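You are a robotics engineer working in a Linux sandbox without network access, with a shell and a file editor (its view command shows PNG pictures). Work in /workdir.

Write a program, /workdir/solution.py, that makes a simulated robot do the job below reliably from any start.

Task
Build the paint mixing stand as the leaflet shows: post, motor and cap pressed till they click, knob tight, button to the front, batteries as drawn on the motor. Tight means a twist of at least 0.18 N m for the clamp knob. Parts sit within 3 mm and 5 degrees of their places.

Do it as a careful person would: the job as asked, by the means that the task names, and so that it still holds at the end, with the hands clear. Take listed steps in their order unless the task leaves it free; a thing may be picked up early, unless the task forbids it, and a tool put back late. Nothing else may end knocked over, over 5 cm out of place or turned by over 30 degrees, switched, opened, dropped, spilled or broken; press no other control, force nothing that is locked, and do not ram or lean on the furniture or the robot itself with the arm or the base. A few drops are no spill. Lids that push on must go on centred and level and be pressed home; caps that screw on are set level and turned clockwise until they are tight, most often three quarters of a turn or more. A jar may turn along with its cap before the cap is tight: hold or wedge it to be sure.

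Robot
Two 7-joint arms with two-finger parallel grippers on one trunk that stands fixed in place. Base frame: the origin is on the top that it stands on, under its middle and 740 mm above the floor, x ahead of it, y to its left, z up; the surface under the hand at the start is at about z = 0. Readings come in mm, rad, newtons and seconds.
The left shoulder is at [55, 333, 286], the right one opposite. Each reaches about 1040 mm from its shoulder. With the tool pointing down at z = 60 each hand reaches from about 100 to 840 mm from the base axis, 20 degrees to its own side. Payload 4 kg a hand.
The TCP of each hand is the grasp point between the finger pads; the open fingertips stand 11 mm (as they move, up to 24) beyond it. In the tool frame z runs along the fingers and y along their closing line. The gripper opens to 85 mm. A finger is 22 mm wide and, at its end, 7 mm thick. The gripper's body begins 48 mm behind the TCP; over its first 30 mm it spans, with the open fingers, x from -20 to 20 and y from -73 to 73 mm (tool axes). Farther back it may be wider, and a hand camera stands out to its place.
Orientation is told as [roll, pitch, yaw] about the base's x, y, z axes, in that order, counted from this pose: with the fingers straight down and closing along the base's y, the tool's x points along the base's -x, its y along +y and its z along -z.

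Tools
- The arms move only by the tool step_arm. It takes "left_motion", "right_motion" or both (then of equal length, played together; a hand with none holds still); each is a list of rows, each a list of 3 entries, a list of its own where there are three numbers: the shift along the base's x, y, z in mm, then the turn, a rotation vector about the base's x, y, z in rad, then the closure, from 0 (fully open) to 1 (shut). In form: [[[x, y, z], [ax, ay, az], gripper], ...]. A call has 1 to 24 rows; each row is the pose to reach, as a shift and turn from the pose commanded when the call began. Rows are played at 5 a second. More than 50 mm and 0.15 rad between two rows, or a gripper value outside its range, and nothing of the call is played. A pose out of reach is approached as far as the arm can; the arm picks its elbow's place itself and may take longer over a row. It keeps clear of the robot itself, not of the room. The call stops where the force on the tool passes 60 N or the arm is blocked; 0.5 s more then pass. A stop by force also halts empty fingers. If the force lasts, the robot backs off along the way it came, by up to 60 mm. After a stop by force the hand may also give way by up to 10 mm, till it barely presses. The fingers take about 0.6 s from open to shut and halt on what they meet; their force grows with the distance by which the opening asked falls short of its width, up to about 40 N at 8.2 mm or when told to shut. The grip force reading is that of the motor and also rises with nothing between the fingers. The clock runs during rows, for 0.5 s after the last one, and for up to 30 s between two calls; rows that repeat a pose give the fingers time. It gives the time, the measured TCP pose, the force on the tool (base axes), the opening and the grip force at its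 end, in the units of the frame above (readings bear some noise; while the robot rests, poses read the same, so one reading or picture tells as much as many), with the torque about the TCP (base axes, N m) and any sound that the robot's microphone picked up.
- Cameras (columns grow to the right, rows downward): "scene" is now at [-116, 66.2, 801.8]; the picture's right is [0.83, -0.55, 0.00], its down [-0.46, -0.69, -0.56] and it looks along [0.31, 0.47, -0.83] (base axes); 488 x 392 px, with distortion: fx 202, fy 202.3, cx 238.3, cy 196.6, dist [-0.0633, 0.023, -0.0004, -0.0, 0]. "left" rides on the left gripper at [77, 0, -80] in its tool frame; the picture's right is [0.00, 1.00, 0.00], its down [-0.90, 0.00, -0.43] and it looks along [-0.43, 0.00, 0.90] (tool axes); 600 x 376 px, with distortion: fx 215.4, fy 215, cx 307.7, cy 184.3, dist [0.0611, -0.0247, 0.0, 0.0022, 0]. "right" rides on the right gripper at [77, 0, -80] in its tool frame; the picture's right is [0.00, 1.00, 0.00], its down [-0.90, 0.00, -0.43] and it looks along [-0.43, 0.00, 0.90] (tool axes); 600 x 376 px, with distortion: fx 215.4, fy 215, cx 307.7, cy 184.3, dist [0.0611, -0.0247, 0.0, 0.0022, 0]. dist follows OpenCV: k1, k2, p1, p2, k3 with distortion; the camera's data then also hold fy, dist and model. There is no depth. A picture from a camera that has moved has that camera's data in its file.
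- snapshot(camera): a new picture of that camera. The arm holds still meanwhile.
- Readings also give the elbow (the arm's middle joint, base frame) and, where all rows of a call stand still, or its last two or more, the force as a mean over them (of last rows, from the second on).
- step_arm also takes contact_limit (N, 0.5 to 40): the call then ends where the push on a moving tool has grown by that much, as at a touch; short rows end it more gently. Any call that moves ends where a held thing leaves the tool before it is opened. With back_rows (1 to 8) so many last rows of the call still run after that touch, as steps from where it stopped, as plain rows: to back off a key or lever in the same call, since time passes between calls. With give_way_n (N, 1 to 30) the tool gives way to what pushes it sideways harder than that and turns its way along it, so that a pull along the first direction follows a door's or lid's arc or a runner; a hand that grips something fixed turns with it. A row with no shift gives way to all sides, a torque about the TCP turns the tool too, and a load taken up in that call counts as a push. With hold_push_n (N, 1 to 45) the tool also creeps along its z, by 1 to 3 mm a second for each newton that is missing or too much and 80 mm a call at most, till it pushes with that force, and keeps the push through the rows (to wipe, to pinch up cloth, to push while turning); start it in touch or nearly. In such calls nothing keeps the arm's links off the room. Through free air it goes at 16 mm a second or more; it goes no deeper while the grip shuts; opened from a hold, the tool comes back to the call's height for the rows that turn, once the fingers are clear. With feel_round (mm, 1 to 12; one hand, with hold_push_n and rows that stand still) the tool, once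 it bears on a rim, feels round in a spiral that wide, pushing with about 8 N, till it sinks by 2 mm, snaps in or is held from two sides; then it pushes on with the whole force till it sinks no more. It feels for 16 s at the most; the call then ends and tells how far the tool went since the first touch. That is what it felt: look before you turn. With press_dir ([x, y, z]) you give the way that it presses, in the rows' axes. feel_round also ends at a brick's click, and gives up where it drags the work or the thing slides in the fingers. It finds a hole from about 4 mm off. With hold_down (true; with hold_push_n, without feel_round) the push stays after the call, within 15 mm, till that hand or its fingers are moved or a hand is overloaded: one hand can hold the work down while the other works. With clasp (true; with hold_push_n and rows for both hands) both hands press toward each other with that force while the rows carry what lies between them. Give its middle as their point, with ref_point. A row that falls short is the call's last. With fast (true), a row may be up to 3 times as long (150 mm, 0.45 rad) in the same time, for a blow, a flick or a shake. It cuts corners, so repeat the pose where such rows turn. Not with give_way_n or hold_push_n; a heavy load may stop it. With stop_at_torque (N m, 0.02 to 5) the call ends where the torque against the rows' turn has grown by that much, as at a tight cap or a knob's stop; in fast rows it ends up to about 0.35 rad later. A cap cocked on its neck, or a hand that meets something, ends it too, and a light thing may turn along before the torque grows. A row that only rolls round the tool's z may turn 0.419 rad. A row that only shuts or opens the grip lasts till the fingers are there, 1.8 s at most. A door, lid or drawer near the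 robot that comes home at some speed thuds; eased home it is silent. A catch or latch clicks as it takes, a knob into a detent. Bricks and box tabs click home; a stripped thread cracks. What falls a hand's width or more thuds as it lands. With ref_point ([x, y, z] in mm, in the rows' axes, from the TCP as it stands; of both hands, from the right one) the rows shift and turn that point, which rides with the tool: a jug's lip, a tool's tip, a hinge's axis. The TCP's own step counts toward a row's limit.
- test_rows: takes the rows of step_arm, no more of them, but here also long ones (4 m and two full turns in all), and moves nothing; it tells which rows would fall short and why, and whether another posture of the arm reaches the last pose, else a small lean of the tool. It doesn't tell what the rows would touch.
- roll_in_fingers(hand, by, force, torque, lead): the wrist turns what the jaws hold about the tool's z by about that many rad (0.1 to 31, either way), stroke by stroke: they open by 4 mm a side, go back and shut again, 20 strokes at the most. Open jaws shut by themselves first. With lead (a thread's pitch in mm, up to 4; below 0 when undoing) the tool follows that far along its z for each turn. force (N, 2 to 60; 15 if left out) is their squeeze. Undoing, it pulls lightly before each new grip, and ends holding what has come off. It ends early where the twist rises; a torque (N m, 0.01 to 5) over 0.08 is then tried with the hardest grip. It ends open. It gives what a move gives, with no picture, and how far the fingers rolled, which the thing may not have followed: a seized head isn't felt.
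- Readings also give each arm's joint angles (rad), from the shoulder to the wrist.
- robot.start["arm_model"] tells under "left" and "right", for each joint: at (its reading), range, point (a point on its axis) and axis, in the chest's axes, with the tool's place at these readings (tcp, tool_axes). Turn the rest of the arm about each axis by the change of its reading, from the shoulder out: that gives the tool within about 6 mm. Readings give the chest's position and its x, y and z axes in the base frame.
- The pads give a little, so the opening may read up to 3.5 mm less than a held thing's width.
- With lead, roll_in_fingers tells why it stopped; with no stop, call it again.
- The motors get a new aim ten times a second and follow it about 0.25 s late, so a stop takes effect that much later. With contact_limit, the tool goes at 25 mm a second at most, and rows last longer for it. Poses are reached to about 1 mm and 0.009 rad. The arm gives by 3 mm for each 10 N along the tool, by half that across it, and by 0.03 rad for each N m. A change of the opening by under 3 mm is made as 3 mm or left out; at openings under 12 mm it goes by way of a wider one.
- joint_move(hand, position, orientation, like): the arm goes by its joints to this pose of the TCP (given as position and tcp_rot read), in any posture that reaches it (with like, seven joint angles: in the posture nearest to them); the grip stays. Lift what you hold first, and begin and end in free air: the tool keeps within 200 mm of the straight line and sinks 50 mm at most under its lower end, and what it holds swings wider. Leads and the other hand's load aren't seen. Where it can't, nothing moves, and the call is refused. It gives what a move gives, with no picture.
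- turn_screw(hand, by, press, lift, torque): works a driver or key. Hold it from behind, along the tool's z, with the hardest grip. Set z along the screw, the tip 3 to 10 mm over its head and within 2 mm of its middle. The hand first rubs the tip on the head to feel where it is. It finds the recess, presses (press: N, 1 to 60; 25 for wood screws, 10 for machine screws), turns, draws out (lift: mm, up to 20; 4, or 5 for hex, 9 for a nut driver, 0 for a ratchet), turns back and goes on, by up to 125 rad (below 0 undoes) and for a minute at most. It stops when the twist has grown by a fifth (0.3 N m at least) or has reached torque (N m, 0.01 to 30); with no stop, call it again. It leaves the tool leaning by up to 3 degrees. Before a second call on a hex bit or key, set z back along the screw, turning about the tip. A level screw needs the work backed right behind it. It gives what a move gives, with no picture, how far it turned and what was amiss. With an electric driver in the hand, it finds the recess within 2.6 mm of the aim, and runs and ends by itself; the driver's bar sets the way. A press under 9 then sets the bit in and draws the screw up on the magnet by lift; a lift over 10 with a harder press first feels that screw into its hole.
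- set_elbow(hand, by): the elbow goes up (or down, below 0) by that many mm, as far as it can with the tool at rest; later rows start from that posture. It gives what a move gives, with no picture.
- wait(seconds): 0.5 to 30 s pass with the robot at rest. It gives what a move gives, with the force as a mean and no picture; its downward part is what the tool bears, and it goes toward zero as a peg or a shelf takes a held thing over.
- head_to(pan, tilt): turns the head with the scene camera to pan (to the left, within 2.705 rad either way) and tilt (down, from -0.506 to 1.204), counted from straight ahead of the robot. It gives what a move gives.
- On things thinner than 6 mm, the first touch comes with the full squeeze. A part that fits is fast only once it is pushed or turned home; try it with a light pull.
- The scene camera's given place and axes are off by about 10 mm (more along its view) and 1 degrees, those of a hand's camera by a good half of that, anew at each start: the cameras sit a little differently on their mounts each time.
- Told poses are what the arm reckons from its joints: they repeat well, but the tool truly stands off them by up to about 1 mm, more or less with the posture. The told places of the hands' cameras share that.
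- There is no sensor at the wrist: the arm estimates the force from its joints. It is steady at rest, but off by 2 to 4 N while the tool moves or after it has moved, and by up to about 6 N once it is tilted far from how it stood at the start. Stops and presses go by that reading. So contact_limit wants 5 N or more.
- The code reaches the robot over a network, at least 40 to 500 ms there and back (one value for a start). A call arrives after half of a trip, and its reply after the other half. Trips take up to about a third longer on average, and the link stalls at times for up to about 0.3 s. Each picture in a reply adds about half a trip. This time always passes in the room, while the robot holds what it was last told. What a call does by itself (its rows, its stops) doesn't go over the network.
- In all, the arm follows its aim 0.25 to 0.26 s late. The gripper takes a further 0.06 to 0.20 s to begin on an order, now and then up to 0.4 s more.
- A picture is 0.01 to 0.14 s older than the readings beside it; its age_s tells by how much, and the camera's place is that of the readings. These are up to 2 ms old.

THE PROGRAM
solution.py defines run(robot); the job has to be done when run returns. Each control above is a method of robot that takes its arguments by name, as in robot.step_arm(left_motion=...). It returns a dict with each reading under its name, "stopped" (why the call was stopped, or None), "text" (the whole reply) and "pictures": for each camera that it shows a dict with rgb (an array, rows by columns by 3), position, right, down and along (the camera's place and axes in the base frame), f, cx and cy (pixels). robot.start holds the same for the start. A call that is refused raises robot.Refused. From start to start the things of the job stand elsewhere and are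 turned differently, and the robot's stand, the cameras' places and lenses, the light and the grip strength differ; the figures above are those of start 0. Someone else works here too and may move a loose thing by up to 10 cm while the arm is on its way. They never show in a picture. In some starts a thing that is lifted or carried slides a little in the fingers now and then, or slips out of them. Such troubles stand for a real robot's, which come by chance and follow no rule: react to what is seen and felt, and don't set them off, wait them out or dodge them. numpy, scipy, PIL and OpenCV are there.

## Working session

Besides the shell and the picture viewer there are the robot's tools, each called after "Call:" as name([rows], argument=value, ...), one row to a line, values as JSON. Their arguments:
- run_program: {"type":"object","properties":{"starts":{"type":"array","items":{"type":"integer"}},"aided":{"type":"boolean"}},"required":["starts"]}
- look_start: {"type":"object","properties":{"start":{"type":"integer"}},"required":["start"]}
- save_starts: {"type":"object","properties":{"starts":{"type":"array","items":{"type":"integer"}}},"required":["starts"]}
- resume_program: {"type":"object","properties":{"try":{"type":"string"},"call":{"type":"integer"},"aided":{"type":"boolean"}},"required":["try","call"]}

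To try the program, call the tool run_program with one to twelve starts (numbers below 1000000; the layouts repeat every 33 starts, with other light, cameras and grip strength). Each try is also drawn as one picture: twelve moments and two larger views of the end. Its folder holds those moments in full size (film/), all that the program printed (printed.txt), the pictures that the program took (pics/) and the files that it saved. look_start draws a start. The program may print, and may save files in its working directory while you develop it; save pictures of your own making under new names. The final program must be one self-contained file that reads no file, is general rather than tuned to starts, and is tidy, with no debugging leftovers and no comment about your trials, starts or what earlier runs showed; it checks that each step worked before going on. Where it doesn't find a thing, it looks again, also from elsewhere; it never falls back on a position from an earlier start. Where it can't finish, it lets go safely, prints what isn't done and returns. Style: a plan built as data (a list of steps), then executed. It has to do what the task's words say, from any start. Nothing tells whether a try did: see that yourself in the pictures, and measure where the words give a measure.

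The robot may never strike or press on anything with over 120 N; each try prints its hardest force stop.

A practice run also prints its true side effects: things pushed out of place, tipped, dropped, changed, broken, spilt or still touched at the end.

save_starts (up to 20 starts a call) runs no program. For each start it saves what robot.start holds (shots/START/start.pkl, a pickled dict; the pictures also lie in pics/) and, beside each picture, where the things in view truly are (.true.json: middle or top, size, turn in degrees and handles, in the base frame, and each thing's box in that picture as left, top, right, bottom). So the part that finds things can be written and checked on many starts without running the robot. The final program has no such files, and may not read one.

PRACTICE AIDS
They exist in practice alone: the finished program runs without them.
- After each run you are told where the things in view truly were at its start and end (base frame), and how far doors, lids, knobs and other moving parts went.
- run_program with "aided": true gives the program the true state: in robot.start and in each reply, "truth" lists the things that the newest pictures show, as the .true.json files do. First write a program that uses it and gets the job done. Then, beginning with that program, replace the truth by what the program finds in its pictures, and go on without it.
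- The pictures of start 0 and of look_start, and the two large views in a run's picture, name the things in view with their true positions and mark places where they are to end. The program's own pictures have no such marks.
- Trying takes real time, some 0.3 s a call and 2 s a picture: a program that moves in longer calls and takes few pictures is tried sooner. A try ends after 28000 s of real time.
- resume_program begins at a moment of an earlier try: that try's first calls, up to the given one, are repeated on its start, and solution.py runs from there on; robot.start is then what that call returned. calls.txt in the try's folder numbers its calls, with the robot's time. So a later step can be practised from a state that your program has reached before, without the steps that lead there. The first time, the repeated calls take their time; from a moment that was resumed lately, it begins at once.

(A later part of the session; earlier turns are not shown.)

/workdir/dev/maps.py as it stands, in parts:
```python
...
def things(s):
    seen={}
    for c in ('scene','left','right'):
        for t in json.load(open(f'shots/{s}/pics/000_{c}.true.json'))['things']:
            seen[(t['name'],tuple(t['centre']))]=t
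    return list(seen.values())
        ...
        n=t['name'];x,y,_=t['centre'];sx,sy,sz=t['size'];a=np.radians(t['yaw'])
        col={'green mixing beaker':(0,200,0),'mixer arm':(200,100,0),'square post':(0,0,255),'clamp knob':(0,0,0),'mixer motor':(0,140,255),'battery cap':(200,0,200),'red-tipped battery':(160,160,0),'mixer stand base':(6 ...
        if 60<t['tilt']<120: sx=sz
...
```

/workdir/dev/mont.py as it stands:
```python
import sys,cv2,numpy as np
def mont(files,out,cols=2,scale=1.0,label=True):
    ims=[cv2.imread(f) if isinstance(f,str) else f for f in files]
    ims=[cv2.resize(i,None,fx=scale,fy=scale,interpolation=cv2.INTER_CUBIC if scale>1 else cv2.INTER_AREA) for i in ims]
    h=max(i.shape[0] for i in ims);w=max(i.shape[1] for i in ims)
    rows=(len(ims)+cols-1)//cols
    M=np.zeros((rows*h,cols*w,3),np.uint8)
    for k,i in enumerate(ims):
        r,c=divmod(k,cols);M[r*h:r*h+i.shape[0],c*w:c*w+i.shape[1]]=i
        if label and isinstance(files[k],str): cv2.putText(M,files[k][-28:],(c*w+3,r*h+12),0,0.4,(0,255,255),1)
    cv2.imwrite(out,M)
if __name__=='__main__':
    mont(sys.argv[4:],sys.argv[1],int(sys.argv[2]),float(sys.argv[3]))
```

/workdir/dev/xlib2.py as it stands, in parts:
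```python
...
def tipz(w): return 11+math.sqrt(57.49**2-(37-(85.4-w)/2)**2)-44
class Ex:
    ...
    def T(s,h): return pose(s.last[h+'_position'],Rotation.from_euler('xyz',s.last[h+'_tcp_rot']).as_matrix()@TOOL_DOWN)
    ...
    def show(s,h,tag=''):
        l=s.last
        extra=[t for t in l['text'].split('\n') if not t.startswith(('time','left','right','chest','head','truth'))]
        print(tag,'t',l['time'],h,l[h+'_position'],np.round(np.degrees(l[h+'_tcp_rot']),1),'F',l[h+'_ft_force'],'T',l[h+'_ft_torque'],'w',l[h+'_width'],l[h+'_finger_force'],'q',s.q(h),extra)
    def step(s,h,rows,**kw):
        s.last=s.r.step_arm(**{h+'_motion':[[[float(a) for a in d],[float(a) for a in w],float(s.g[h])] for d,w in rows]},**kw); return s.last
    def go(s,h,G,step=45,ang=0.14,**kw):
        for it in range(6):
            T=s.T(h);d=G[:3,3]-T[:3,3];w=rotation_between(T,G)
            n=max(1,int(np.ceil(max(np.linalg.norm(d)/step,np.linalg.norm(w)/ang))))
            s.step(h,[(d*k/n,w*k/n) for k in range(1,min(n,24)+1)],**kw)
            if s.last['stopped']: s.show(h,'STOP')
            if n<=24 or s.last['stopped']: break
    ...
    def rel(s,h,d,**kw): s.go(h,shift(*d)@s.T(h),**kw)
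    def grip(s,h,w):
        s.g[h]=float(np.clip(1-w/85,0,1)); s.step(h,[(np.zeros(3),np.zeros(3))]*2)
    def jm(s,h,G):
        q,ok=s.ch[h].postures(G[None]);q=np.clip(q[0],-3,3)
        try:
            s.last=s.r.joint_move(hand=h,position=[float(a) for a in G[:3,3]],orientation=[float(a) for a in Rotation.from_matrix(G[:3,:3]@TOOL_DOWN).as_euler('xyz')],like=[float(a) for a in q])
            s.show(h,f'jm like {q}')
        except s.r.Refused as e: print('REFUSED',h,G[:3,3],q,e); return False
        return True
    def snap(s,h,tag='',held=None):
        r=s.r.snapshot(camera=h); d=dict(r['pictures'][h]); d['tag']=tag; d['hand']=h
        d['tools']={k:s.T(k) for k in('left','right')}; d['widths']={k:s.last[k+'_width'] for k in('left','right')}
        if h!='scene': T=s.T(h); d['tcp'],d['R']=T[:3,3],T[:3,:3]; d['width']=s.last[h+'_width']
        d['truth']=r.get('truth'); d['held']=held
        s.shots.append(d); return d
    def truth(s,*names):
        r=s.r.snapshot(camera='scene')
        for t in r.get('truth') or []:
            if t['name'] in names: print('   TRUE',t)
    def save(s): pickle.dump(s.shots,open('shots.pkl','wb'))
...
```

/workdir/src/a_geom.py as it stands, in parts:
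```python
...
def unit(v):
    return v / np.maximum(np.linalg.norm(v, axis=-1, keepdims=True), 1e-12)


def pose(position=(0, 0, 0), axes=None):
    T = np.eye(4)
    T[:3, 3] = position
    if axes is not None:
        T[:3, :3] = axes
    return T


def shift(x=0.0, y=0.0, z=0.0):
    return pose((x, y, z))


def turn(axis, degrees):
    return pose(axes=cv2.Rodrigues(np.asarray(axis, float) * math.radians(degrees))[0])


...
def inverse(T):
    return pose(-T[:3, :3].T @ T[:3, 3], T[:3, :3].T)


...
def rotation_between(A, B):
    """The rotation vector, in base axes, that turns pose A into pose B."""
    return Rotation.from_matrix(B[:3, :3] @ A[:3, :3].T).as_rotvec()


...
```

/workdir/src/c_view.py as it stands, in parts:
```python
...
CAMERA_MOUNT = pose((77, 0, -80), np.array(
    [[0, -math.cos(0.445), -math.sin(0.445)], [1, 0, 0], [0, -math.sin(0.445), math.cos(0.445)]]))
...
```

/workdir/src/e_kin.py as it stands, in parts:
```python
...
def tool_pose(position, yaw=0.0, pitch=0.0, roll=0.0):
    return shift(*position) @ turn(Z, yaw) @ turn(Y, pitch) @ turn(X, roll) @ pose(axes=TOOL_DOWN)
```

View /workdir/dev/m2.png

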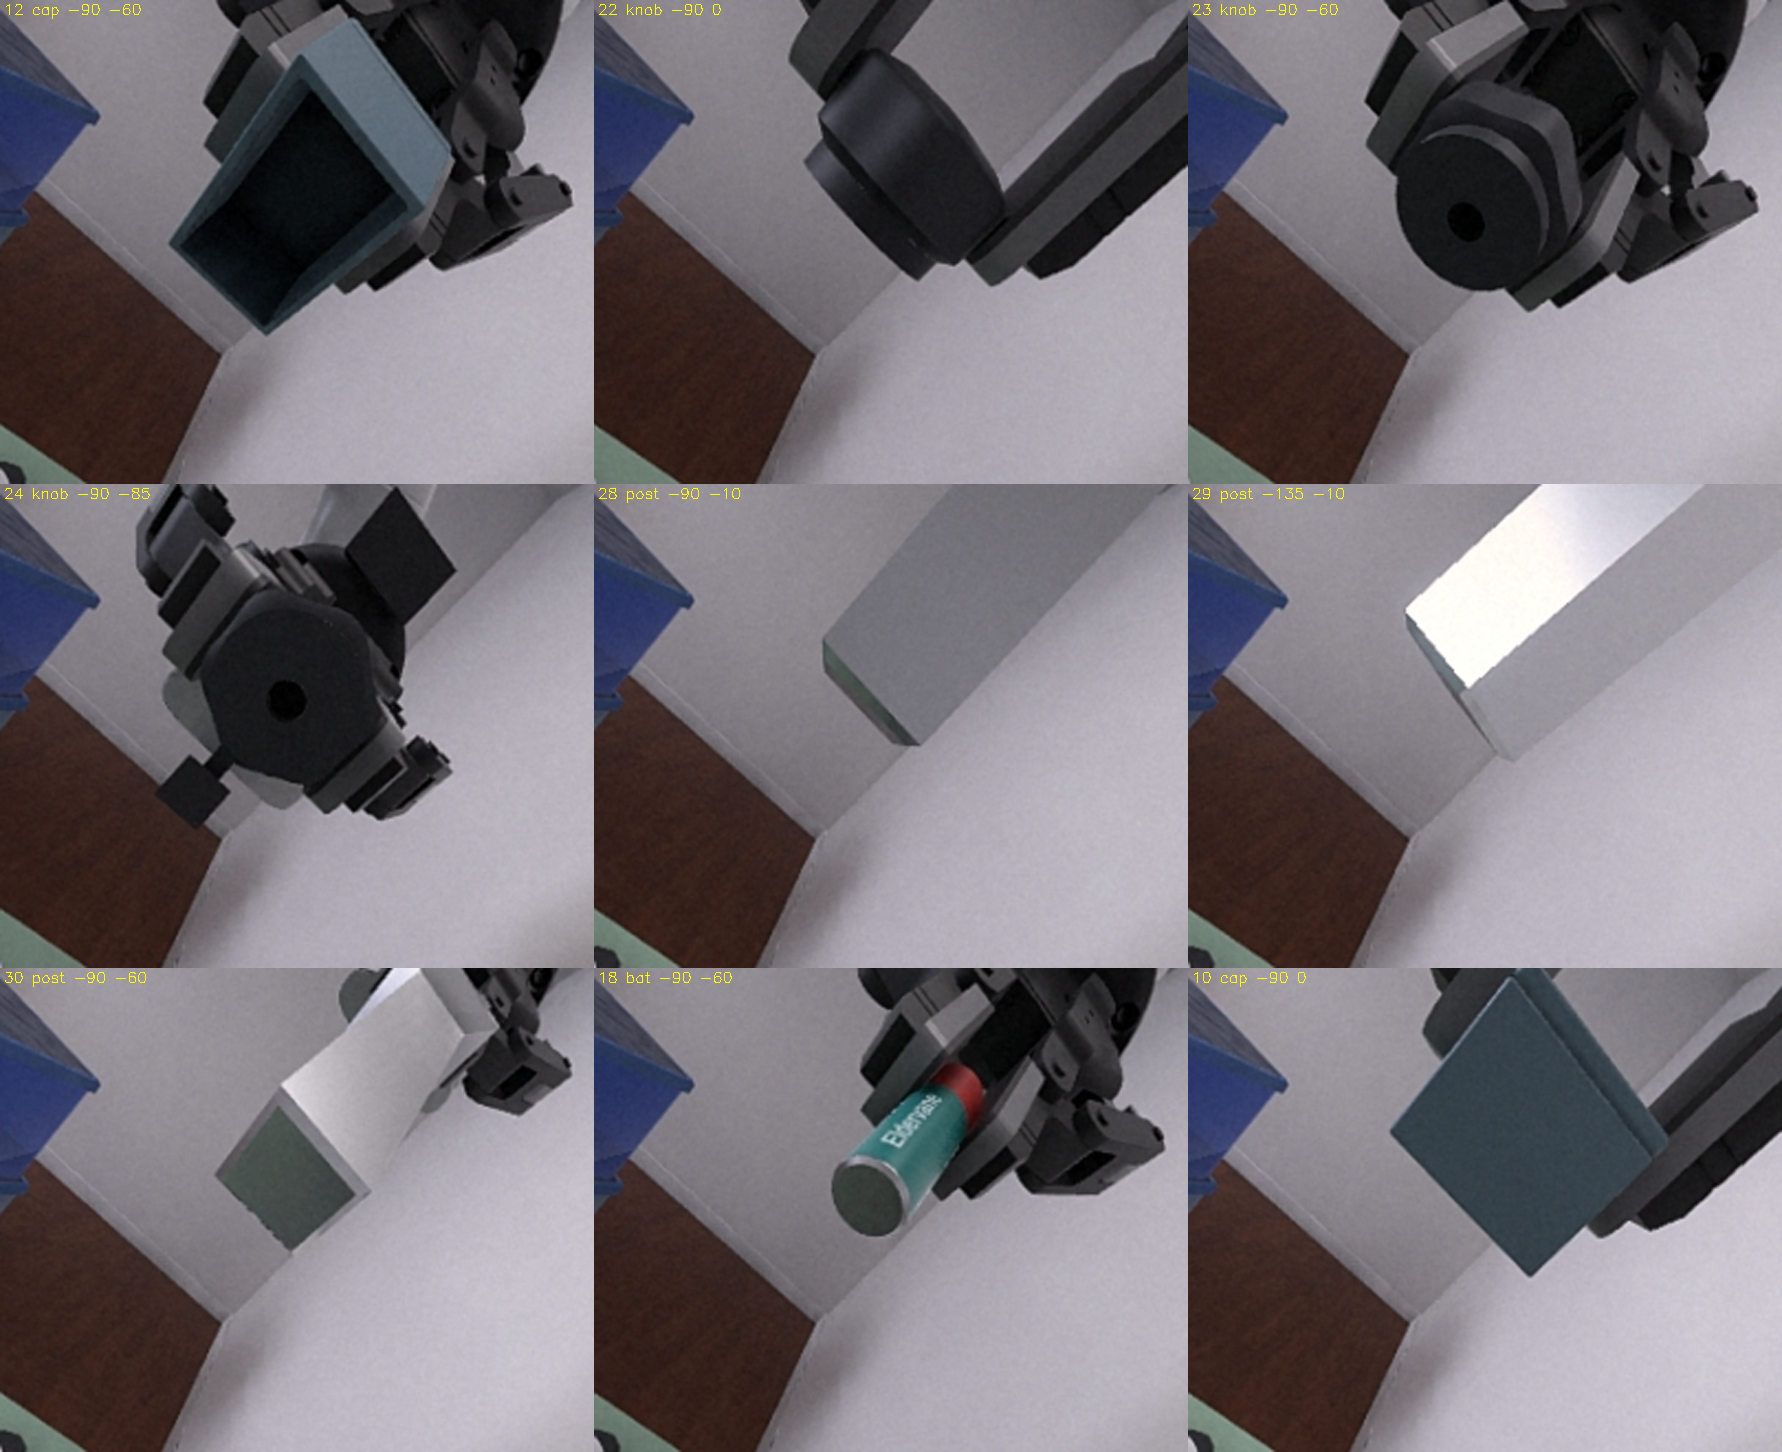

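View /workdir/dev/m.png

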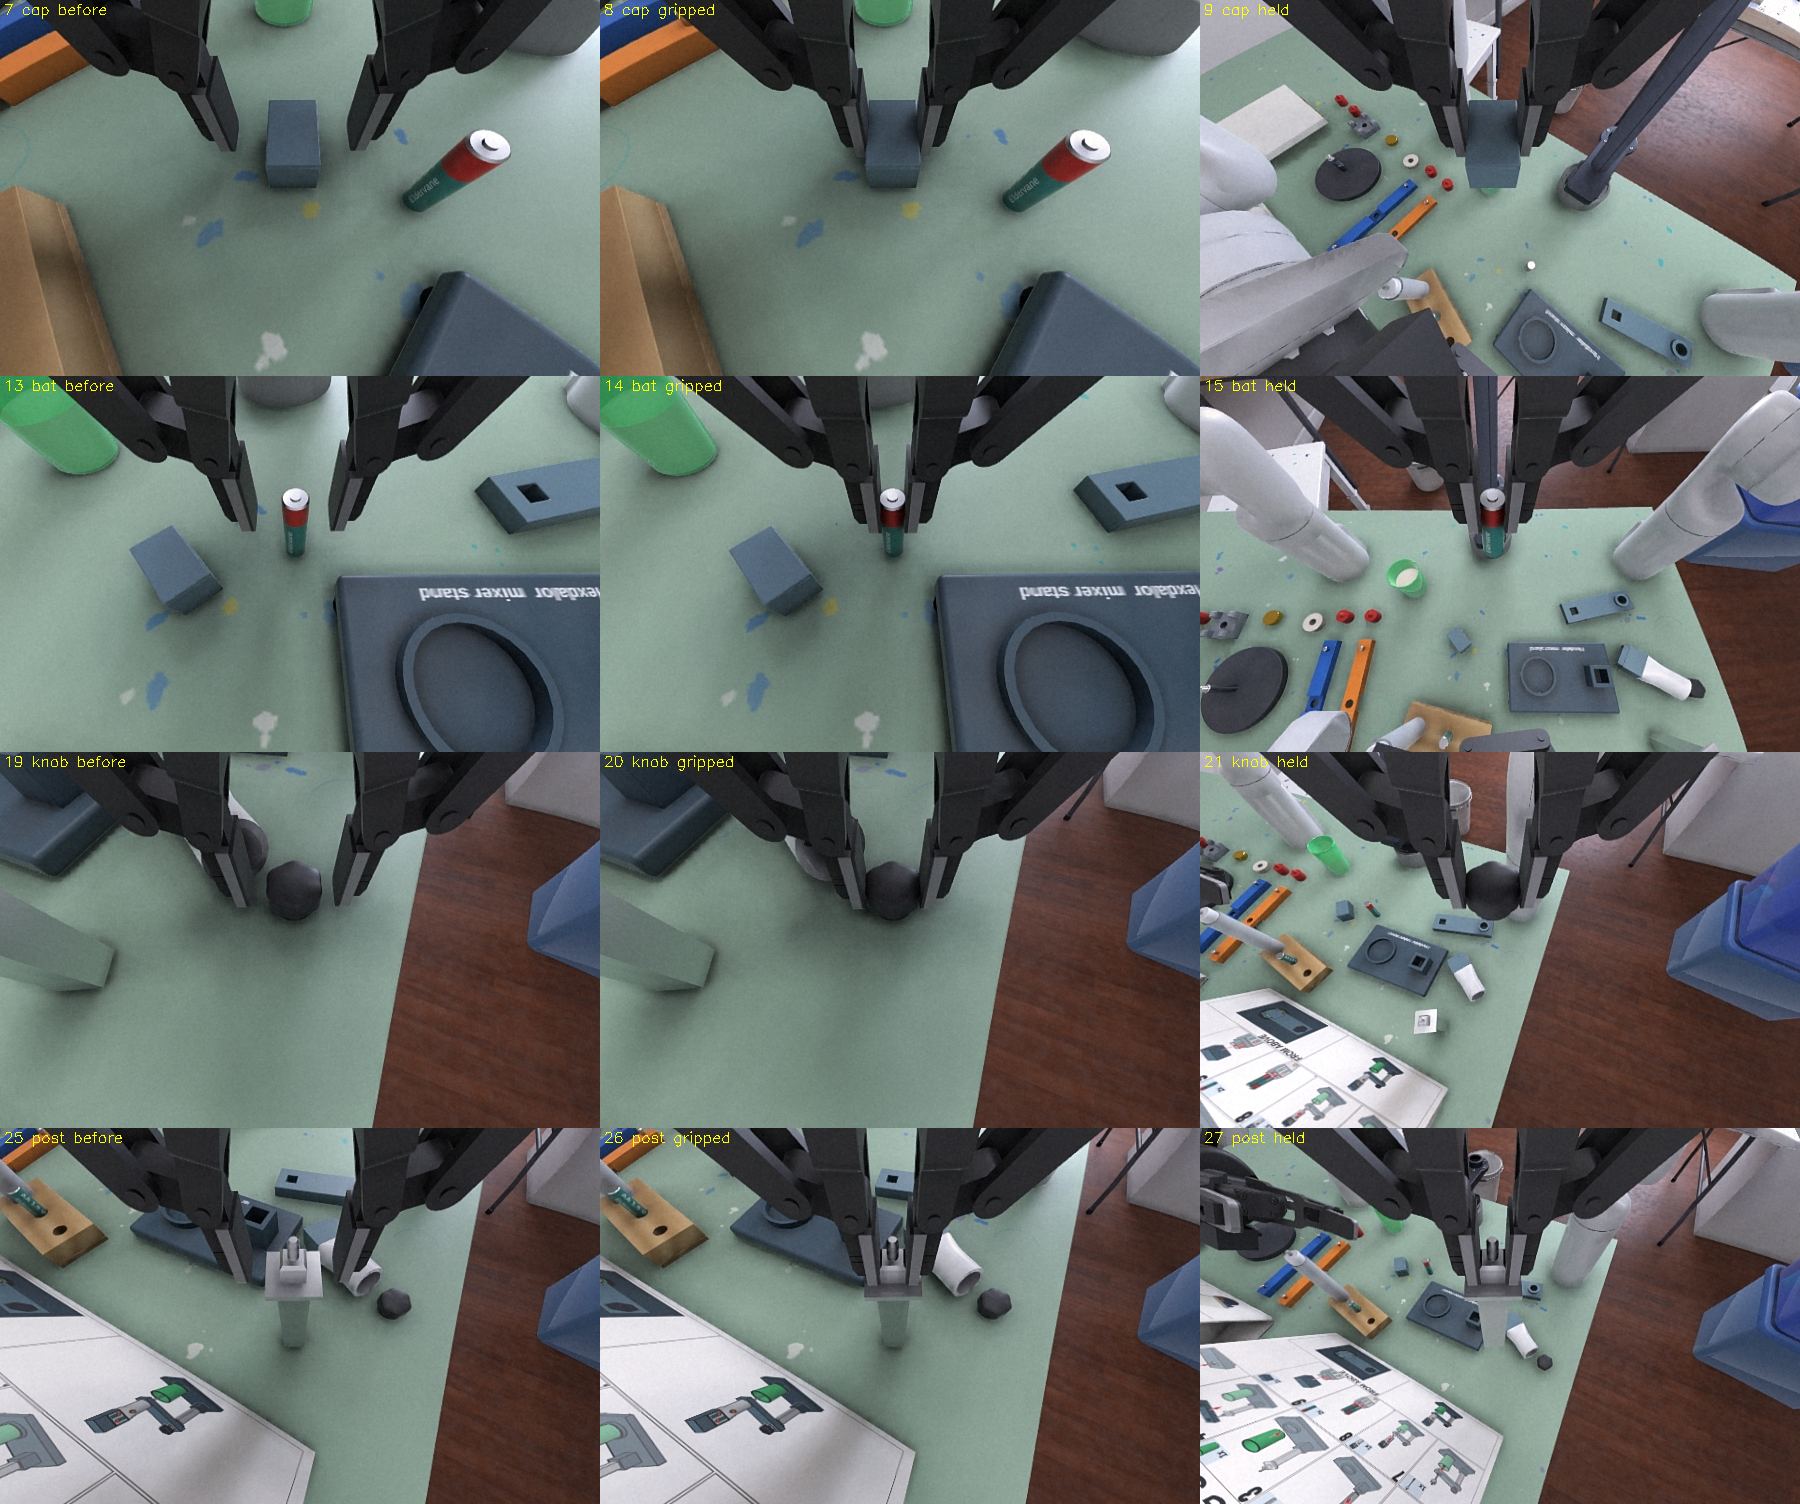

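```bash
cd /workdir && cut -c1-150 runs/006_start1/printed.txt | head -50; cut -c1-200 runs/007_start1/calls.txt | head -12
```

```text
jm like [ 0.5  -0.08  0.01  1.86  0.    1.36  1.08] t 5.3 left [300.1, 200.0, 330.2] [-0.1 -0.2 90.1] F [-0.3, -1.5, -0.9] T [0.19, -0.09, 0.05] w 85.
x 0.25 [ 0.   0.  -0.1] [0. 0. 0.]
x 0.5 [ 0.   0.  -0.1] [0. 0. 0.]
x 0.75 [ 0.   0.  -0.1] [0. 0. 0.]
x 1.0 [ 1.   0.4 -0.1] [0. 0. 0.]
x 1.25 [ 0.9  0.4 -0.1] [0. 0. 0.]
x 1.5 [ 0.9  0.4 -0.1] [0. 0. 0.]
x 1.75 [ 0.9  0.4 -0.1] [0. 0. 0.]
x 2.0 [ 0.9  0.4 -0.1] [0. 0. 0.]
x 2.25 [ 1.8  0.4 -0.2] [0. 0. 0.]
x 2.5 [ 1.7  0.4 -0.2] [0. 0. 0.]
x 2.75 [ 1.7  0.4 -0.2] [0. 0. 0.]
x 3.0 [ 1.7  0.4 -0.2] [0. 0. 0.]
x 2.75 [ 1.7  0.4 -0.2] [0. 0. 0.]
x 2.5 [ 1.7  0.4 -0.2] [0. 0. 0.]
x 2.25 [ 1.7  0.4 -0.2] [0. 0. 0.]
x 2.0 [ 1.7  0.4 -0.2] [0. 0. 0.]
x 1.75 [ 0.6  0.3 -0.3] [-0.  0. -2.]
x 1.5 [ 0.6  0.4 -0.2] [0. 0. 0.]
x 1.25 [ 0.6  0.4 -0.3] [0. 0. 0.]
x 1.0 [ 0.6  0.4 -0.2] [0. 0. 0.]
rx 2 [ 0.6  0.4 -0.3] [0. 0. 0.]
rx 4 [ 0.6  0.4 -0.2] [0. 0. 0.]
rx 6 [ 0.6  0.4 -0.2] [0. 0. 0.]
rx 8 [ 0.6  0.4 -0.3] [0. 0. 0.]
rx 10 [ 0.5  0.2 -0.3] [ 9.    2.01 -1.98]
rx 12 [ 0.7  0.3 -0.3] [9.   2.02 0.01]
rx 14 [ 0.7  0.3 -0.3] [9.   2.02 0.01]
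rx 16 [ 0.7  0.3 -0.3] [9.   2.02 0.01]
rx 18 [ 0.7  0.3 -0.3] [9.   2.02 0.01]
rx 20 [ 0.7  0.2 -0.3] [17.99  5.02 -1.94]
zero [ 0.2  0.  -0.5] [-5.   -1.01 -2.  ]
updown xy 0.3 ry 2 [0.1 0.6 0.2] [-6.01  3.99  0.  ]
updown xy 0.6 ry 4 [-0.1  0.4 -0.1] [ 1.    4.   -3.99]
updown xy 0.8999999999999999 ry 6 [ 0.8  0.6 -0.5] [-3.01  9.   -1.99]
updown xy 1.2 ry 8 [ 0.9  1.1 -0.2] [-5.  7. -4.]
updown xy 1.5 ry 10 [ 1.   1.1 -0.4] [-7.01 11.99 -2.01]
updown xy 1.7999999999999998 ry 12 [1.  2.  0.3] [-0.   12.   -3.96]
down xy 2.1 [  1.3   2.8 -10.2] [ 2.   12.   -3.95]
down xy 2.4 [  1.7   2.6 -20.4] [-1.   12.   -3.97]
down xy 2.7 [  2.1   2.7 -30.5] [-7.   13.   -4.01]
down xy 3.0 [  2.1   3.3 -39.8] [-7.   13.   -4.01]
down xy 3.3 [  2.8   3.5 -50.7] [-7.   11.   -4.01]
down xy 3.5999999999999996 [  2.8   3.4 -60.3] [-7.   13.   -4.01]
jm like [-0.07 -0.18  0.02  1.72  0.    1.6   1.65] t 53.5 left [299.8, 350.3, 400.3] [-0.1  0.  89.9] F [0.1, -1.7, -1.2] T [0.12, -0.04, 0.13] w 85.
REFUSED right [351.18  92.16 311.8 ] [ 0.36  0.81  0.01  2.25 -1.88  1.72 -2.87] it found no way there; nothing moved
Traceback (most recent call last):
1 3.6 s joint_move
2 18.3 s joint_move
3 21.5 s step_arm
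4 23.9 s step_arm
5 26.7 s step_arm
6 28.1 s step_arm
7 39.2 s joint_move
8 39.6 s snapshot
9 45.3 s joint_move
10 45.6 s snapshot
11 51.4 s joint_move
12 51.7 s snapshot
```

```bash
cd /workdir && cat > dev/e4.py <<'E'
def run(robot):
    x=Ex(robot)
    try: main(x)
    finally: x.save()
def look(pos,target,yaw):
    d=unit(np.array(target,float)-pos); h=np.array([math.cos(math.radians(yaw)),math.sin(math.radians(yaw)),0])
    right=unit(np.cross(d,-Z) if yaw is None else np.cross(h,d)); right=unit(np.cross(d,Z))*-1
    down=np.cross(d,right)
    return pose(pos,np.c_[right,down,d])@inverse(CAMERA_MOUNT)
def main(x):
    L,R='left','right'
    x.jm(R,tool_pose((330,-330,380),90))
    x.jm(L,tool_pose((300,250,380),0))
    M=np.array([384,261,0.])
    for yaw,pitch,dist,z in((0,0,130,102),(0,-30,130,70),(30,-35,130,70),(-20,-35,120,70),(90,-30,130,70),(90,20,110,102),(180,20,110,102),(180,-20,130,80),(-90,-30,130,70),(-90,20,110,102),(0,20,110,102)):
        P=tool_pose((0,0,0),yaw,pitch); cam=P@CAMERA_MOUNT
        d=unit(cam[:3,2]+cam[:3,1]*-0.35)
        P[:3,3]=M+[0,0,z]-d*dist-cam[:3,3]
        print(P[:3,3])
E
python3 - <<'E'
import json,cv2,sys,numpy as np
sys.path.insert(0,'dev')
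from mont import mont
ims=[]
for s in range(33):
  for c in('left','right','scene'):
    for t in json.load(open(f'shots/{s}/pics/000_{c}.true.json'))['things']:
        if t['name']=='mixer motor':
            b=t['box'];im=cv2.imread(f'shots/{s}/pics/000_{c}.png')
            if max(b[2]-b[0],b[3]-b[1])<34 and not(t['tilt']==0 and c!='scene'): continue
            cx,cy=(b[0]+b[2])//2,(b[1]+b[3])//2
            im=cv2.copyMakeBorder(im,40,40,40,40,0)[cy:cy+80,cx:cx+80]
            if im.shape[:2]!=(80,80): continue
            im=cv2.resize(im,None,fx=2.7,fy=2.7,interpolation=cv2.INTER_CUBIC);cv2.putText(im,f"{s} {c} {t['tilt']}",(2,12),0,0.45,(0,255,255),1);ims.append(im)
print(len(ims));mont(ims[:54],'dev/m.png',9)
E
```

```text
Traceback (most recent call last):
  File "<stdin>", line 9, in <module>
KeyError: 'box'
```

View /workdir/dev/m.png

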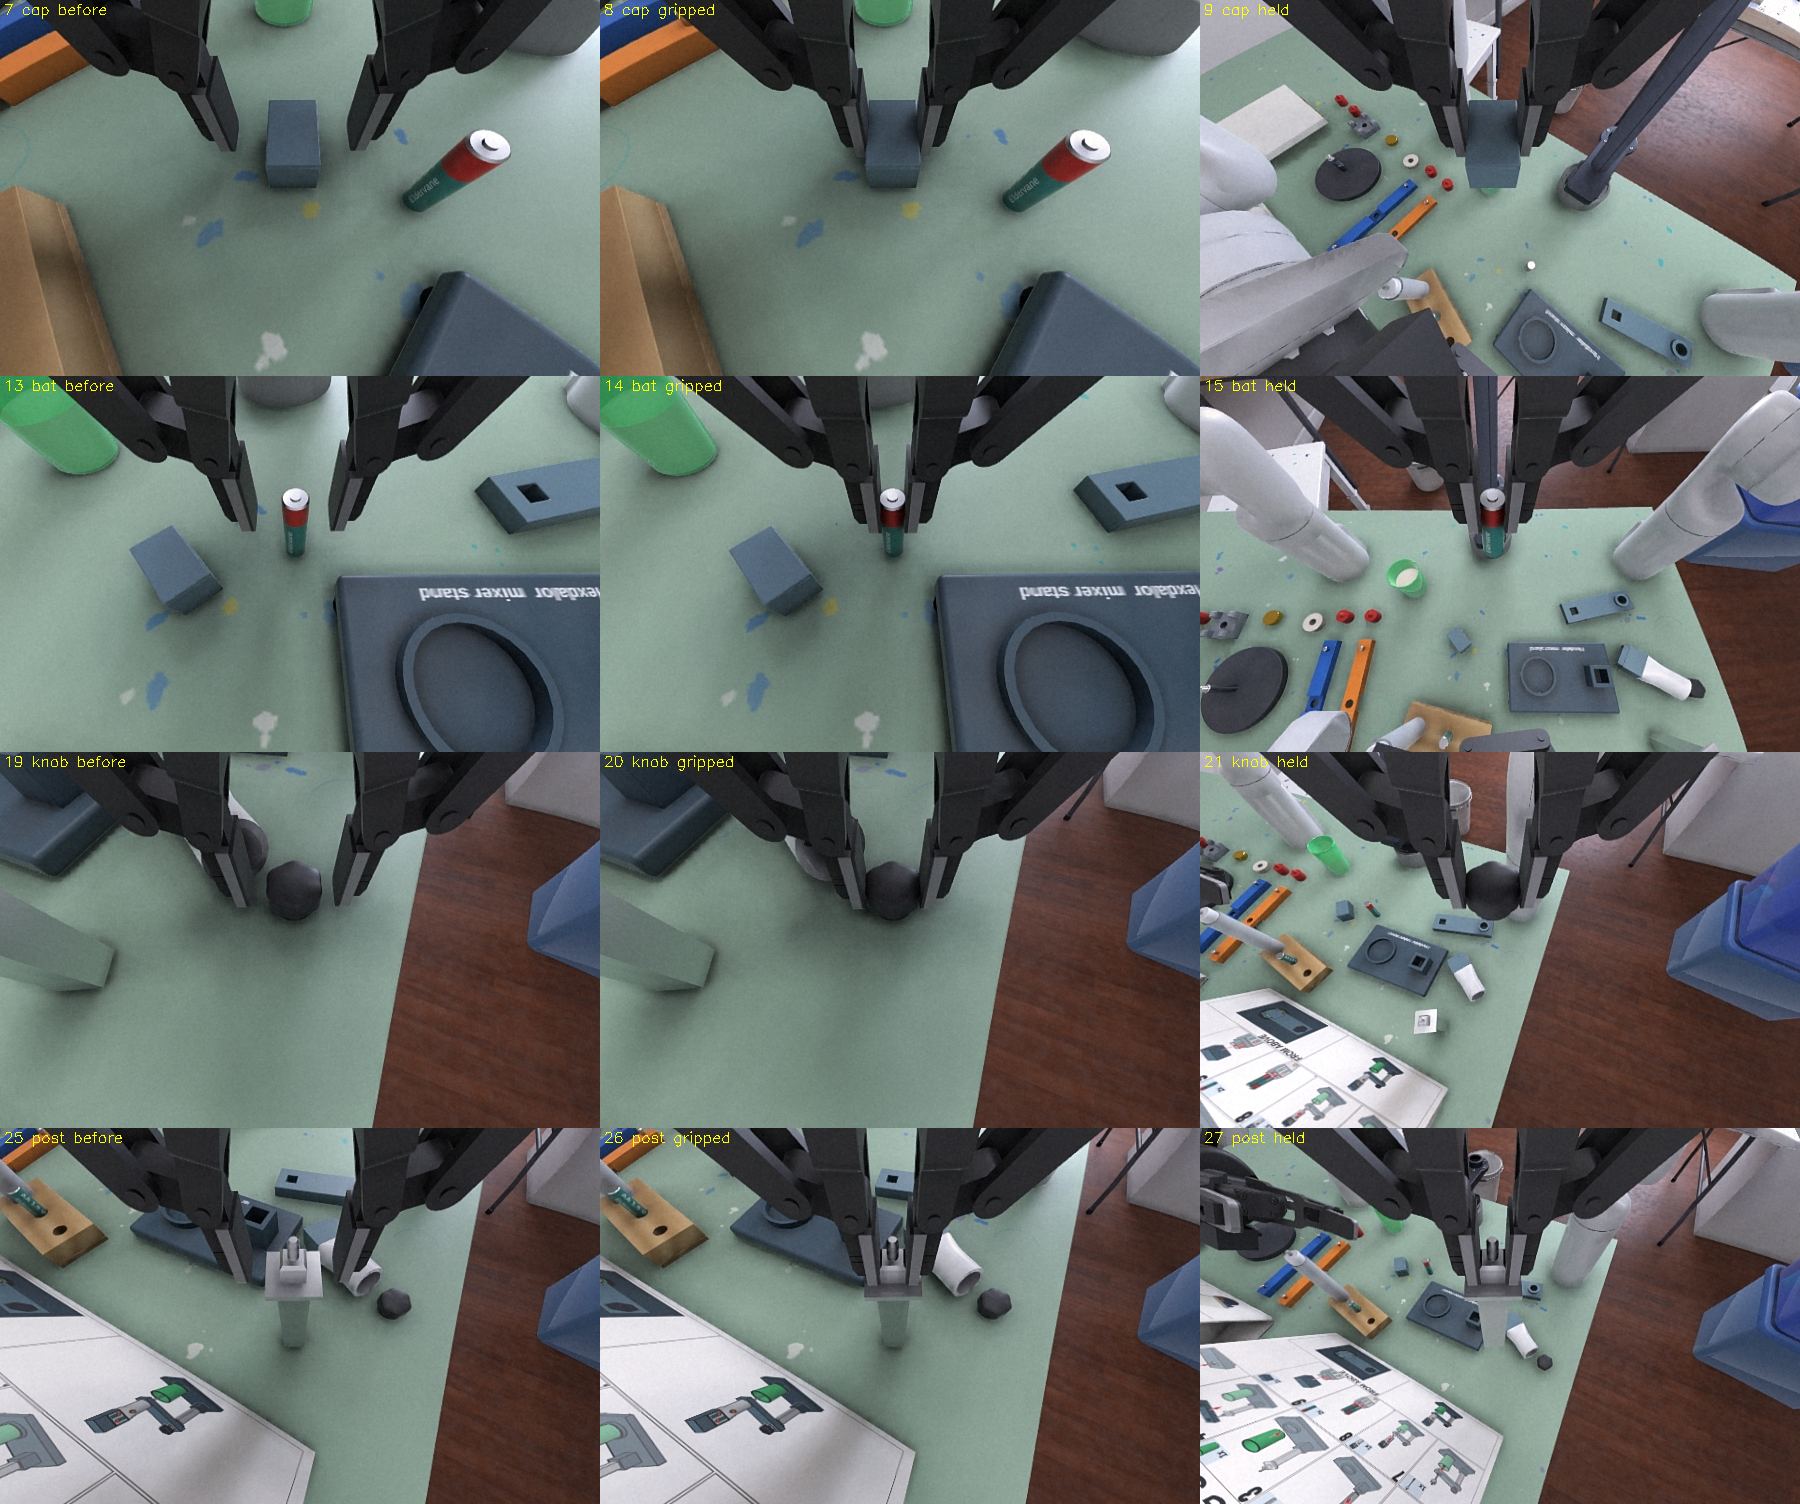

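```bash
cd /workdir && cat > dev/e4.py <<'E'
def run(robot):
    x=Ex(robot)
    try: main(x)
    finally: x.save()
L,R='left','right'
def up(G,z): return shift(z=z-G[2,3])@G
def to(x,h,G,**kw):
    x.go(h,G,**kw); print('   err',x.T(h)[:3,3]-G[:3,3],rotation_between(G,x.T(h))*1000)
def pick(x,h,G,opening,ask,high=340,name=''):
    x.grip(h,opening); x.jm(h,up(G,high)); to(x,h,shift(z=40)@G); to(x,h,G,contact_limit=10)
    x.grip(h,ask); x.show(h,name+' grip'); x.snap(h,name+' gripped')
    D=inverse(G)@x.T(h)
    x.go(h,up(x.T(h),high)); x.show(h,name+' up')
    return D
def down(x,h,d,**kw):
    x.rel(h,(0,0,-d),**kw); x.show(h,f'down {d} {kw}')
def push(x,h,n,rows=10,**kw):
    x.step(h,[(np.zeros(3),np.zeros(3))]*rows,hold_push_n=n,**kw); x.show(h,f'push {n} {kw}')
def main(x):
    x.jm(R,tool_pose((330,-330,380),90))
    D=pick(x,L,tool_pose((389.2,273.4,111+tipz(14)),-154.2),45,0,name='post')
    G=tool_pose((295,184,135.5+48),180)@D
    x.jm(L,up(G,340)); to(x,L,shift(z=20)@G); x.snap(L,'post over'); to(x,L,shift(z=4)@G)
    down(x,L,60,contact_limit=8); print(x.last['text'])
    for n in(10,20,30,40): push(x,L,n)
    print(x.last['text'])
    x.truth('square post','mixer stand base')
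    x.grip(L,45); x.show(L,'open'); x.go(L,up(G,340)); x.snap(L,'post in')
    D=pick(x,L,tool_pose((119,-166,70),90),80,55,name='beaker')
    G=tool_pose((295,84,70+28),90)@D
    x.go(L,up(G,340)); to(x,L,shift(z=20)@G); x.snap(L,'beaker over'); to(x,L,shift(z=4)@G)
    down(x,L,30,contact_limit=6); x.grip(L,80); x.go(L,up(G,340)); x.truth('green mixing beaker')
    x.jm(L,tool_pose((300,450,400),90))
    A=shift(168,220)@turn(Z,103); g=tool_pose((-10,0,3+tipz(41)))
    D=pick(x,R,A@g,60,0,name='arm')
    G=shift(295,134,153)@turn(Z,-90)@g@D
    x.jm(R,up(G,340)); to(x,R,shift(z=20)@G); x.snap(R,'arm over'); to(x,R,shift(z=4)@G)
    down(x,R,45,contact_limit=6); x.snap(R,'arm on'); x.grip(R,60); x.go(R,up(G,340)); x.truth('mixer arm');x.snap(R,'arm in')
    x.jm(R,tool_pose((330,-330,380),90))
    D=pick(x,L,tool_pose((313,354.1,7+tipz(30)),-158.5),40,0,name='knob')
    G=tool_pose((295,184,154+7+tipz(30)),90)@D
    x.jm(L,up(G,340)); to(x,L,shift(z=20)@G); x.snap(L,'knob over'); to(x,L,shift(z=4)@G)
    down(x,L,25,contact_limit=6); x.snap(L,'knob on')
    for k in range(3):
        x.last=x.r.roll_in_fingers(hand=L,by=12,force=20,torque=0.26,lead=1.0); x.show(L,'roll')
        x.truth('clamp knob','mixer stand base','mixer arm')
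        if 'tight' in x.last['text'] or 'twist' in x.last['text'].split('truth')[0]: break
    x.grip(L,50); x.go(L,up(x.T(L),340)); x.snap(L,'knob in')
E
cat src/a_geom.py src/c_view.py src/e_kin.py dev/xlib2.py dev/e4.py > solution.py
```

```text
(no output)
```

Call:
run_program(starts=[1], aided=true)

```text
start 1: the program ran to its end; ended at 192 s after 77 calls; force stops 0; side effects: none; picture: runs/008_start1/film.png
truly, at the start (base frame, mm): green mixing beaker middle [119.0, -166.0, 39.0], turned -75.0 degrees; mixer arm middle [168.0, 220.0, 10.0], turned 103.0 degrees; long whisk middle [369.0, -117.0, 101.0], turned -103.0 degrees; red-tipped battery middle [213.0, 9.0, 25.0], turned -68.0 degrees; red-tipped battery middle [381.0, -67.0, 31.0], turned -103.0 degrees; square post middle [389.0, 273.0, 68.0], turned -64.0 degrees; clamp knob middle [313.0, 354.0, 10.0], turned -98.0 degrees; mixer motor middle [287.0, 283.0, 19.0], turned -33.0 degrees; battery cap middle [233.0, -60.0, 12.0], turned 40.0 degrees; whisk holder middle [379.0, -71.0, 74.0], turned -103.0 degrees; mixer leaflet middle [554.0, 115.0, 133.0], turned -94.0 degrees; orange spinner arm middle [335.0, -240.0, 13.0], turned 0.0 degrees; blue spinner arm middle [335.0, -305.0, 13.0], turned 0.0 degrees; mixer stand base middle [295.0, 124.0, 24.0], turned -90.0 degrees; spinner leaflet middle [569.0, -440.0, 133.0], turned -90.0 degrees; canvas peg middle [185.0, -240.0, 15.0], turned -90.0 degrees
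truly, at the end (base frame, mm): 
ight [330.2, -329.8, 380.4] [-0.1 -0.2 90.1] F [0.5, 2.4, -2.0] T [-0.28, 0.05, 0.0] w 59.9 0.1 q [ 0.03 -0.11  0.04  1.72  0.    1.52 -1.57] []
jm like [-0.08 -0.13  0.02  1.87  0.    1.4  -0.28] t 142.0 left [313.4, 354.3, 340.3] [   0.     0.  -158.3] F [0.3, -0.3, -1.4] T [0.06, 0.2, 0.23] w 40.0 0.1 q [-0.12 -0.13 -0.02  1.87 -0.    1.4  -0.27] []
   err [-1.1  -0.4  -0.03] [ 0.77  3.52 -5.66]
   err [0.6  0.1  0.17] [-0.74  1.86  3.35]
knob grip t 148.1 left [313.3, 354.2, 30.7] [   0.     0.4 -158.3] F [-2.0, 0.5, -1.0] T [-0.13, -0.29, 0.15] w 30.4 46.4 q [-0.1   0.52  0.    2.48  0.01  0.13 -0.29] []
knob up t 150.9 left [313.1, 353.9, 340.2] [   0.     0.1 -158.2] F [-1.0, -1.5, -2.1] T [0.25, -0.14, 0.04] w 30.4 45.7 q [-0.1  -0.13 -0.    1.87  0.    1.4  -0.28] []
jm like [ 0.56 -0.08  0.01  1.83 -0.01  1.39  1.02] t 155.7 left [294.7, 183.7, 340.2] [ 0.1  0.4 90. ] F [-0.5, -0.4, -1.3] T [0.1, 0.0, 0.13] w 30.4 45.7 q [ 0.47 -0.08 -0.07  1.83 -0.01  1.39  1.03] []
   err [-0.18 -0.18 -0.8 ] [-0.01  4.   -1.17]
   err [0.82 0.52 0.4 ] [ 2.05 -6.99  6.9 ]
STOP t 160.4 left [295.1, 183.6, 183.7] [-0.3  0.3 90.6] F [-0.3, -0.2, 0.5] T [-0.01, -0.02, 0.17] w 30.4 45.7 q [ 0.47  0.1  -0.09  2.21  0.01  0.83  1.  ] ["stopped in row 1 (left hand): the force on the tool changed by as much as was asked; the commanded pose now lies on the row's line, as far along as the tool got"]
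down 25 {'contact_limit': 6} t 160.4 left [295.1, 183.6, 183.7] [-0.3  0.3 90.6] F [-0.3, -0.2, 0.5] T [-0.01, -0.02, 0.17] w 30.4 45.7 q [ 0.47  0.1  -0.09  2.21  0.01  0.83  1.  ] ["stopped in row 1 (left hand): the force on the tool changed by as much as was asked; the commanded pose now lies on the row's line, as far along as the tool got"]
roll t 181.7 left [294.8, 184.2, 180.9] [ -0.1   0.4 170.3] F [-1.3, -0.3, -1.4] T [-0.02, -0.13, 0.31] w 0.0 37.0 q [ 0.53  0.11 -0.03  2.21  0.01  0.82 -0.39] ['heard: thud', 'fingers rolled: 1.745', 'strokes: 2', 'stopped: the grip shut on nothing']
roll t 184.5 left [294.8, 184.2, 180.9] [ -0.1   0.4 170.3] F [-1.2, -0.3, -1.5] T [-0.02, -0.13, 0.31] w 0.0 37.0 q [ 0.53  0.11 -0.03  2.21  0.01  0.82 -0.39] ['fingers rolled: 0.0', 'strokes: 0', 'stopped: the jaws are shut, and hold nothing']
roll t 187.3 left [294.8, 184.2, 180.9] [ -0.1   0.4 170.3] F [-1.2, -0.4, -1.5] T [-0.01, -0.12, 0.31] w 0.0 36.9 q [ 0.53  0.11 -0.03  2.21  0.01  0.82 -0.39] ['fingers rolled: 0.0', 'strokes: 0', 'stopped: the jaws are shut, and hold nothing']
```

```bash
cd /workdir && cut -c1-420 runs/008_start1/printed.txt | grep -v "^jm\|^right_\|^chest\|^head\|^left_" | sed 's/ q \[[^]]*\]//' 
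```

```text
   err [ 0.    0.5  -0.38] [-3.55  2.72  5.3 ]
   err [-0.2  -0.3   0.02] [ 0.87 -1.8  -3.7 ]
post grip t 30.3 left [389.3, 273.0, 135.6] [   0.1    0.1 -154.4] F [-0.9, 0.3, -2.2] T [-0.2, -0.06, 0.21] w 14.0 45.7 []
post up t 32.9 left [388.8, 273.6, 340.3] [   0.1    0.1 -154.3] F [-1.4, -0.1, -2.6] T [-0.13, -0.23, 0.14] w 14.0 46.1 []
   err [0.18 0.6  0.08] [-1.03 -3.99 -6.89]
   err [-0.12 -0.3  -0.02] [-0.01 -3.    2.11]
STOP t 40.6 left [294.9, 183.1, 155.0] [  0.1   0.3 180. ] F [-0.4, -0.7, -1.3] T [0.03, -0.05, 0.22] w 14.4 46.1 ["stopped in row 2 (left hand): the force on the tool changed by as much as was asked; the commanded pose now lies on the row's line, as far along as the tool got"]
down 60 {'contact_limit': 8} t 40.6 left [294.9, 183.1, 155.0] [  0.1   0.3 180. ] F [-0.4, -0.7, -1.3] T [0.03, -0.05, 0.22] w 14.4 46.1 ["stopped in row 2 (left hand): the force on the tool changed by as much as was asked; the commanded pose now lies on the row's line, as far along as the tool got"]
time: 40.6
left joints allow a turn about the tool's z of: [5.236, -2.618]
stopped in row 2 (left hand): the force on the tool changed by as much as was asked; the commanded pose now lies on the row's line, as far along as the tool got
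push 10 {} t 43.4 left [295.5, 183.3, 154.7] [  0.    0.4 180. ] F [-1.2, 0.5, 8.8] T [0.32, 0.05, 0.16] w 14.4 45.2 []
push 20 {} t 46.2 left [295.8, 184.5, 153.2] [  -0.1    0.4 -180. ] F [-2.9, 4.7, 20.1] T [0.27, 0.07, 0.18] w 14.0 45.8 ['heard: snap']
push 30 {} t 49.0 left [295.9, 184.6, 152.0] [  -0.1    0.5 -180. ] F [-5.1, 5.8, 27.9] T [0.26, -0.02, 0.12] w 14.0 45.7 []
push 40 {} t 51.9 left [296.0, 184.6, 151.8] [   0.     0.3 -180. ] F [-7.1, 6.4, 38.6] T [0.44, 0.08, 0.14] w 14.0 46.0 []
time: 51.9
left joints allow a turn about the tool's z of: [5.236, -4.189]
   TRUE {'name': 'square post', 'centre': [295.0, 184.0, 86.0], 'size': [32.0, 32.0, 136.0], 'yaw': -90.0, 'tilt': 0, 'foot_top_z': [18.0, 154.0]}
   TRUE {'name': 'mixer stand base', 'centre': [295.0, 124.0, 24.0], 'size': [185.0, 112.0, 48.0], 'yaw': -90.0, 'tilt': 0, 'foot_top_z': [0.0, 48.0]}
open t 55.1 left [295.5, 185.3, 151.8] [   0.     0.2 -179.9] F [-0.5, -1.0, -0.3] T [-0.03, -0.09, 0.24] w 45.2 0.2 []
   err [-0.1  0.4  0.2] [-2.   2.  -1.8]
   err [-0.2 -0.1  0.3] [-2.   2.  -1.8]
beaker grip t 68.4 left [119.0, -166.1, 70.8] [ 0.1  0.1 89.9] F [-2.3, -1.2, -0.2] T [0.1, -0.31, 0.18] w 57.2 7.0 []
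beaker up t 71.7 left [119.7, -166.9, 339.1] [ 0.2 -0.2 90. ] F [-0.3, -1.5, -1.9] T [0.16, 0.03, 0.06] w 57.2 6.4 []
   err [-0.1  0.7 -0.4] [0. 0. 0.]
   err [ 0.1  0.7 -0.7] [-2.    2.    1.99]
STOP t 80.5 left [295.6, 84.2, 89.0] [ 0.2  0.2 89.9] F [-2.0, -0.2, -4.2] T [0.01, -0.3, 0.14] w 57.2 6.1 ["stopped in row 1 (left hand): the force on the tool changed by as much as was asked; the commanded pose now lies on the row's line, as far along as the tool got"]
down 30 {'contact_limit': 6} t 80.5 left [295.6, 84.2, 89.0] [ 0.2  0.2 89.9] F [-2.0, -0.2, -4.2] T [0.01, -0.3, 0.14] w 57.2 6.1 ["stopped in row 1 (left hand): the force on the tool changed by as much as was asked; the commanded pose now lies on the row's line, as far along as the tool got"]
   TRUE {'name': 'green mixing beaker', 'centre': [296.0, 85.0, 57.0], 'size': [59.0, 58.0, 78.0], 'yaw': -75.0, 'tilt': 0, 'foot_top_z': [18.0, 96.0]}
   err [ 0.45 -0.16  1.15] [-0.45  1.95 -1.69]
   err [-0.25  0.14  0.15] [-0.46  1.95  6.31]
arm grip t 102.3 right [170.0, 210.3, 25.7] [  0.1   0.  103.4] F [-0.4, -0.2, -0.7] T [0.01, -0.03, 0.09] w 41.9 45.8 []
arm up t 105.2 right [169.8, 209.8, 340.2] [  0.1   0.  103.4] F [0.3, 1.6, -1.2] T [-0.23, 0.01, 0.02] w 41.9 45.5 []
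   err [ 0.17 -0.4   0.7 ] [ 1.02 -1.99  4.48]
   err [-0.63  0.1  -0.5 ] [ 0.02 -2.    4.49]
STOP t 120.9 right [294.7, 143.9, 153.7] [  0.1   0.  -89.4] F [0.0, 1.4, 0.9] T [-0.33, 0.04, 0.15] w 41.9 45.7 ["stopped in row 1 (right hand): the force on the tool changed by as much as was asked; the commanded pose now lies on the row's line, as far along as the tool got"]
down 45 {'contact_limit': 6} t 120.9 right [294.7, 143.9, 153.7] [  0.1   0.  -89.4] F [0.0, 1.4, 0.9] T [-0.33, 0.04, 0.15] w 41.9 45.7 ["stopped in row 1 (right hand): the force on the tool changed by as much as was asked; the commanded pose now lies on the row's line, as far along as the tool got"]
   TRUE {'name': 'mixer arm', 'centre': [295.0, 134.0, 136.0], 'size': [141.0, 42.0, 20.0], 'yaw': -90.0, 'tilt': 3, 'foot_top_z': [122.0, 151.0]}
   err [-1.1  -0.4  -0.03] [ 0.77  3.52 -5.66]
   err [0.6  0.1  0.17] [-0.74  1.86  3.35]
knob grip t 148.1 left [313.3, 354.2, 30.7] [   0.     0.4 -158.3] F [-2.0, 0.5, -1.0] T [-0.13, -0.29, 0.15] w 30.4 46.4 []
knob up t 150.9 left [313.1, 353.9, 340.2] [   0.     0.1 -158.2] F [-1.0, -1.5, -2.1] T [0.25, -0.14, 0.04] w 30.4 45.7 []
   err [-0.18 -0.18 -0.8 ] [-0.01  4.   -1.17]
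   err [0.82 0.52 0.4 ] [ 2.05 -6.99  6.9 ]
STOP t 160.4 left [295.1, 183.6, 183.7] [-0.3  0.3 90.6] F [-0.3, -0.2, 0.5] T [-0.01, -0.02, 0.17] w 30.4 45.7 ["stopped in row 1 (left hand): the force on the tool changed by as much as was asked; the commanded pose now lies on the row's line, as far along as the tool got"]
down 25 {'contact_limit': 6} t 160.4 left [295.1, 183.6, 183.7] [-0.3  0.3 90.6] F [-0.3, -0.2, 0.5] T [-0.01, -0.02, 0.17] w 30.4 45.7 ["stopped in row 1 (left hand): the force on the tool changed by as much as was asked; the commanded pose now lies on the row's line, as far along as the tool got"]
roll t 181.7 left [294.8, 184.2, 180.9] [ -0.1   0.4 170.3] F [-1.3, -0.3, -1.4] T [-0.02, -0.13, 0.31] w 0.0 37.0 ['heard: thud', 'fingers rolled: 1.745', 'strokes: 2', 'stopped: the grip shut on nothing']
roll t 184.5 left [294.8, 184.2, 180.9] [ -0.1   0.4 170.3] F [-1.2, -0.3, -1.5] T [-0.02, -0.13, 0.31] w 0.0 37.0 ['fingers rolled: 0.0', 'strokes: 0', 'stopped: the jaws are shut, and hold nothing']
roll t 187.3 left [294.8, 184.2, 180.9] [ -0.1   0.4 170.3] F [-1.2, -0.4, -1.5] T [-0.01, -0.12, 0.31] w 0.0 36.9 ['fingers rolled: 0.0', 'strokes: 0', 'stopped: the jaws are shut, and hold nothing']
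```

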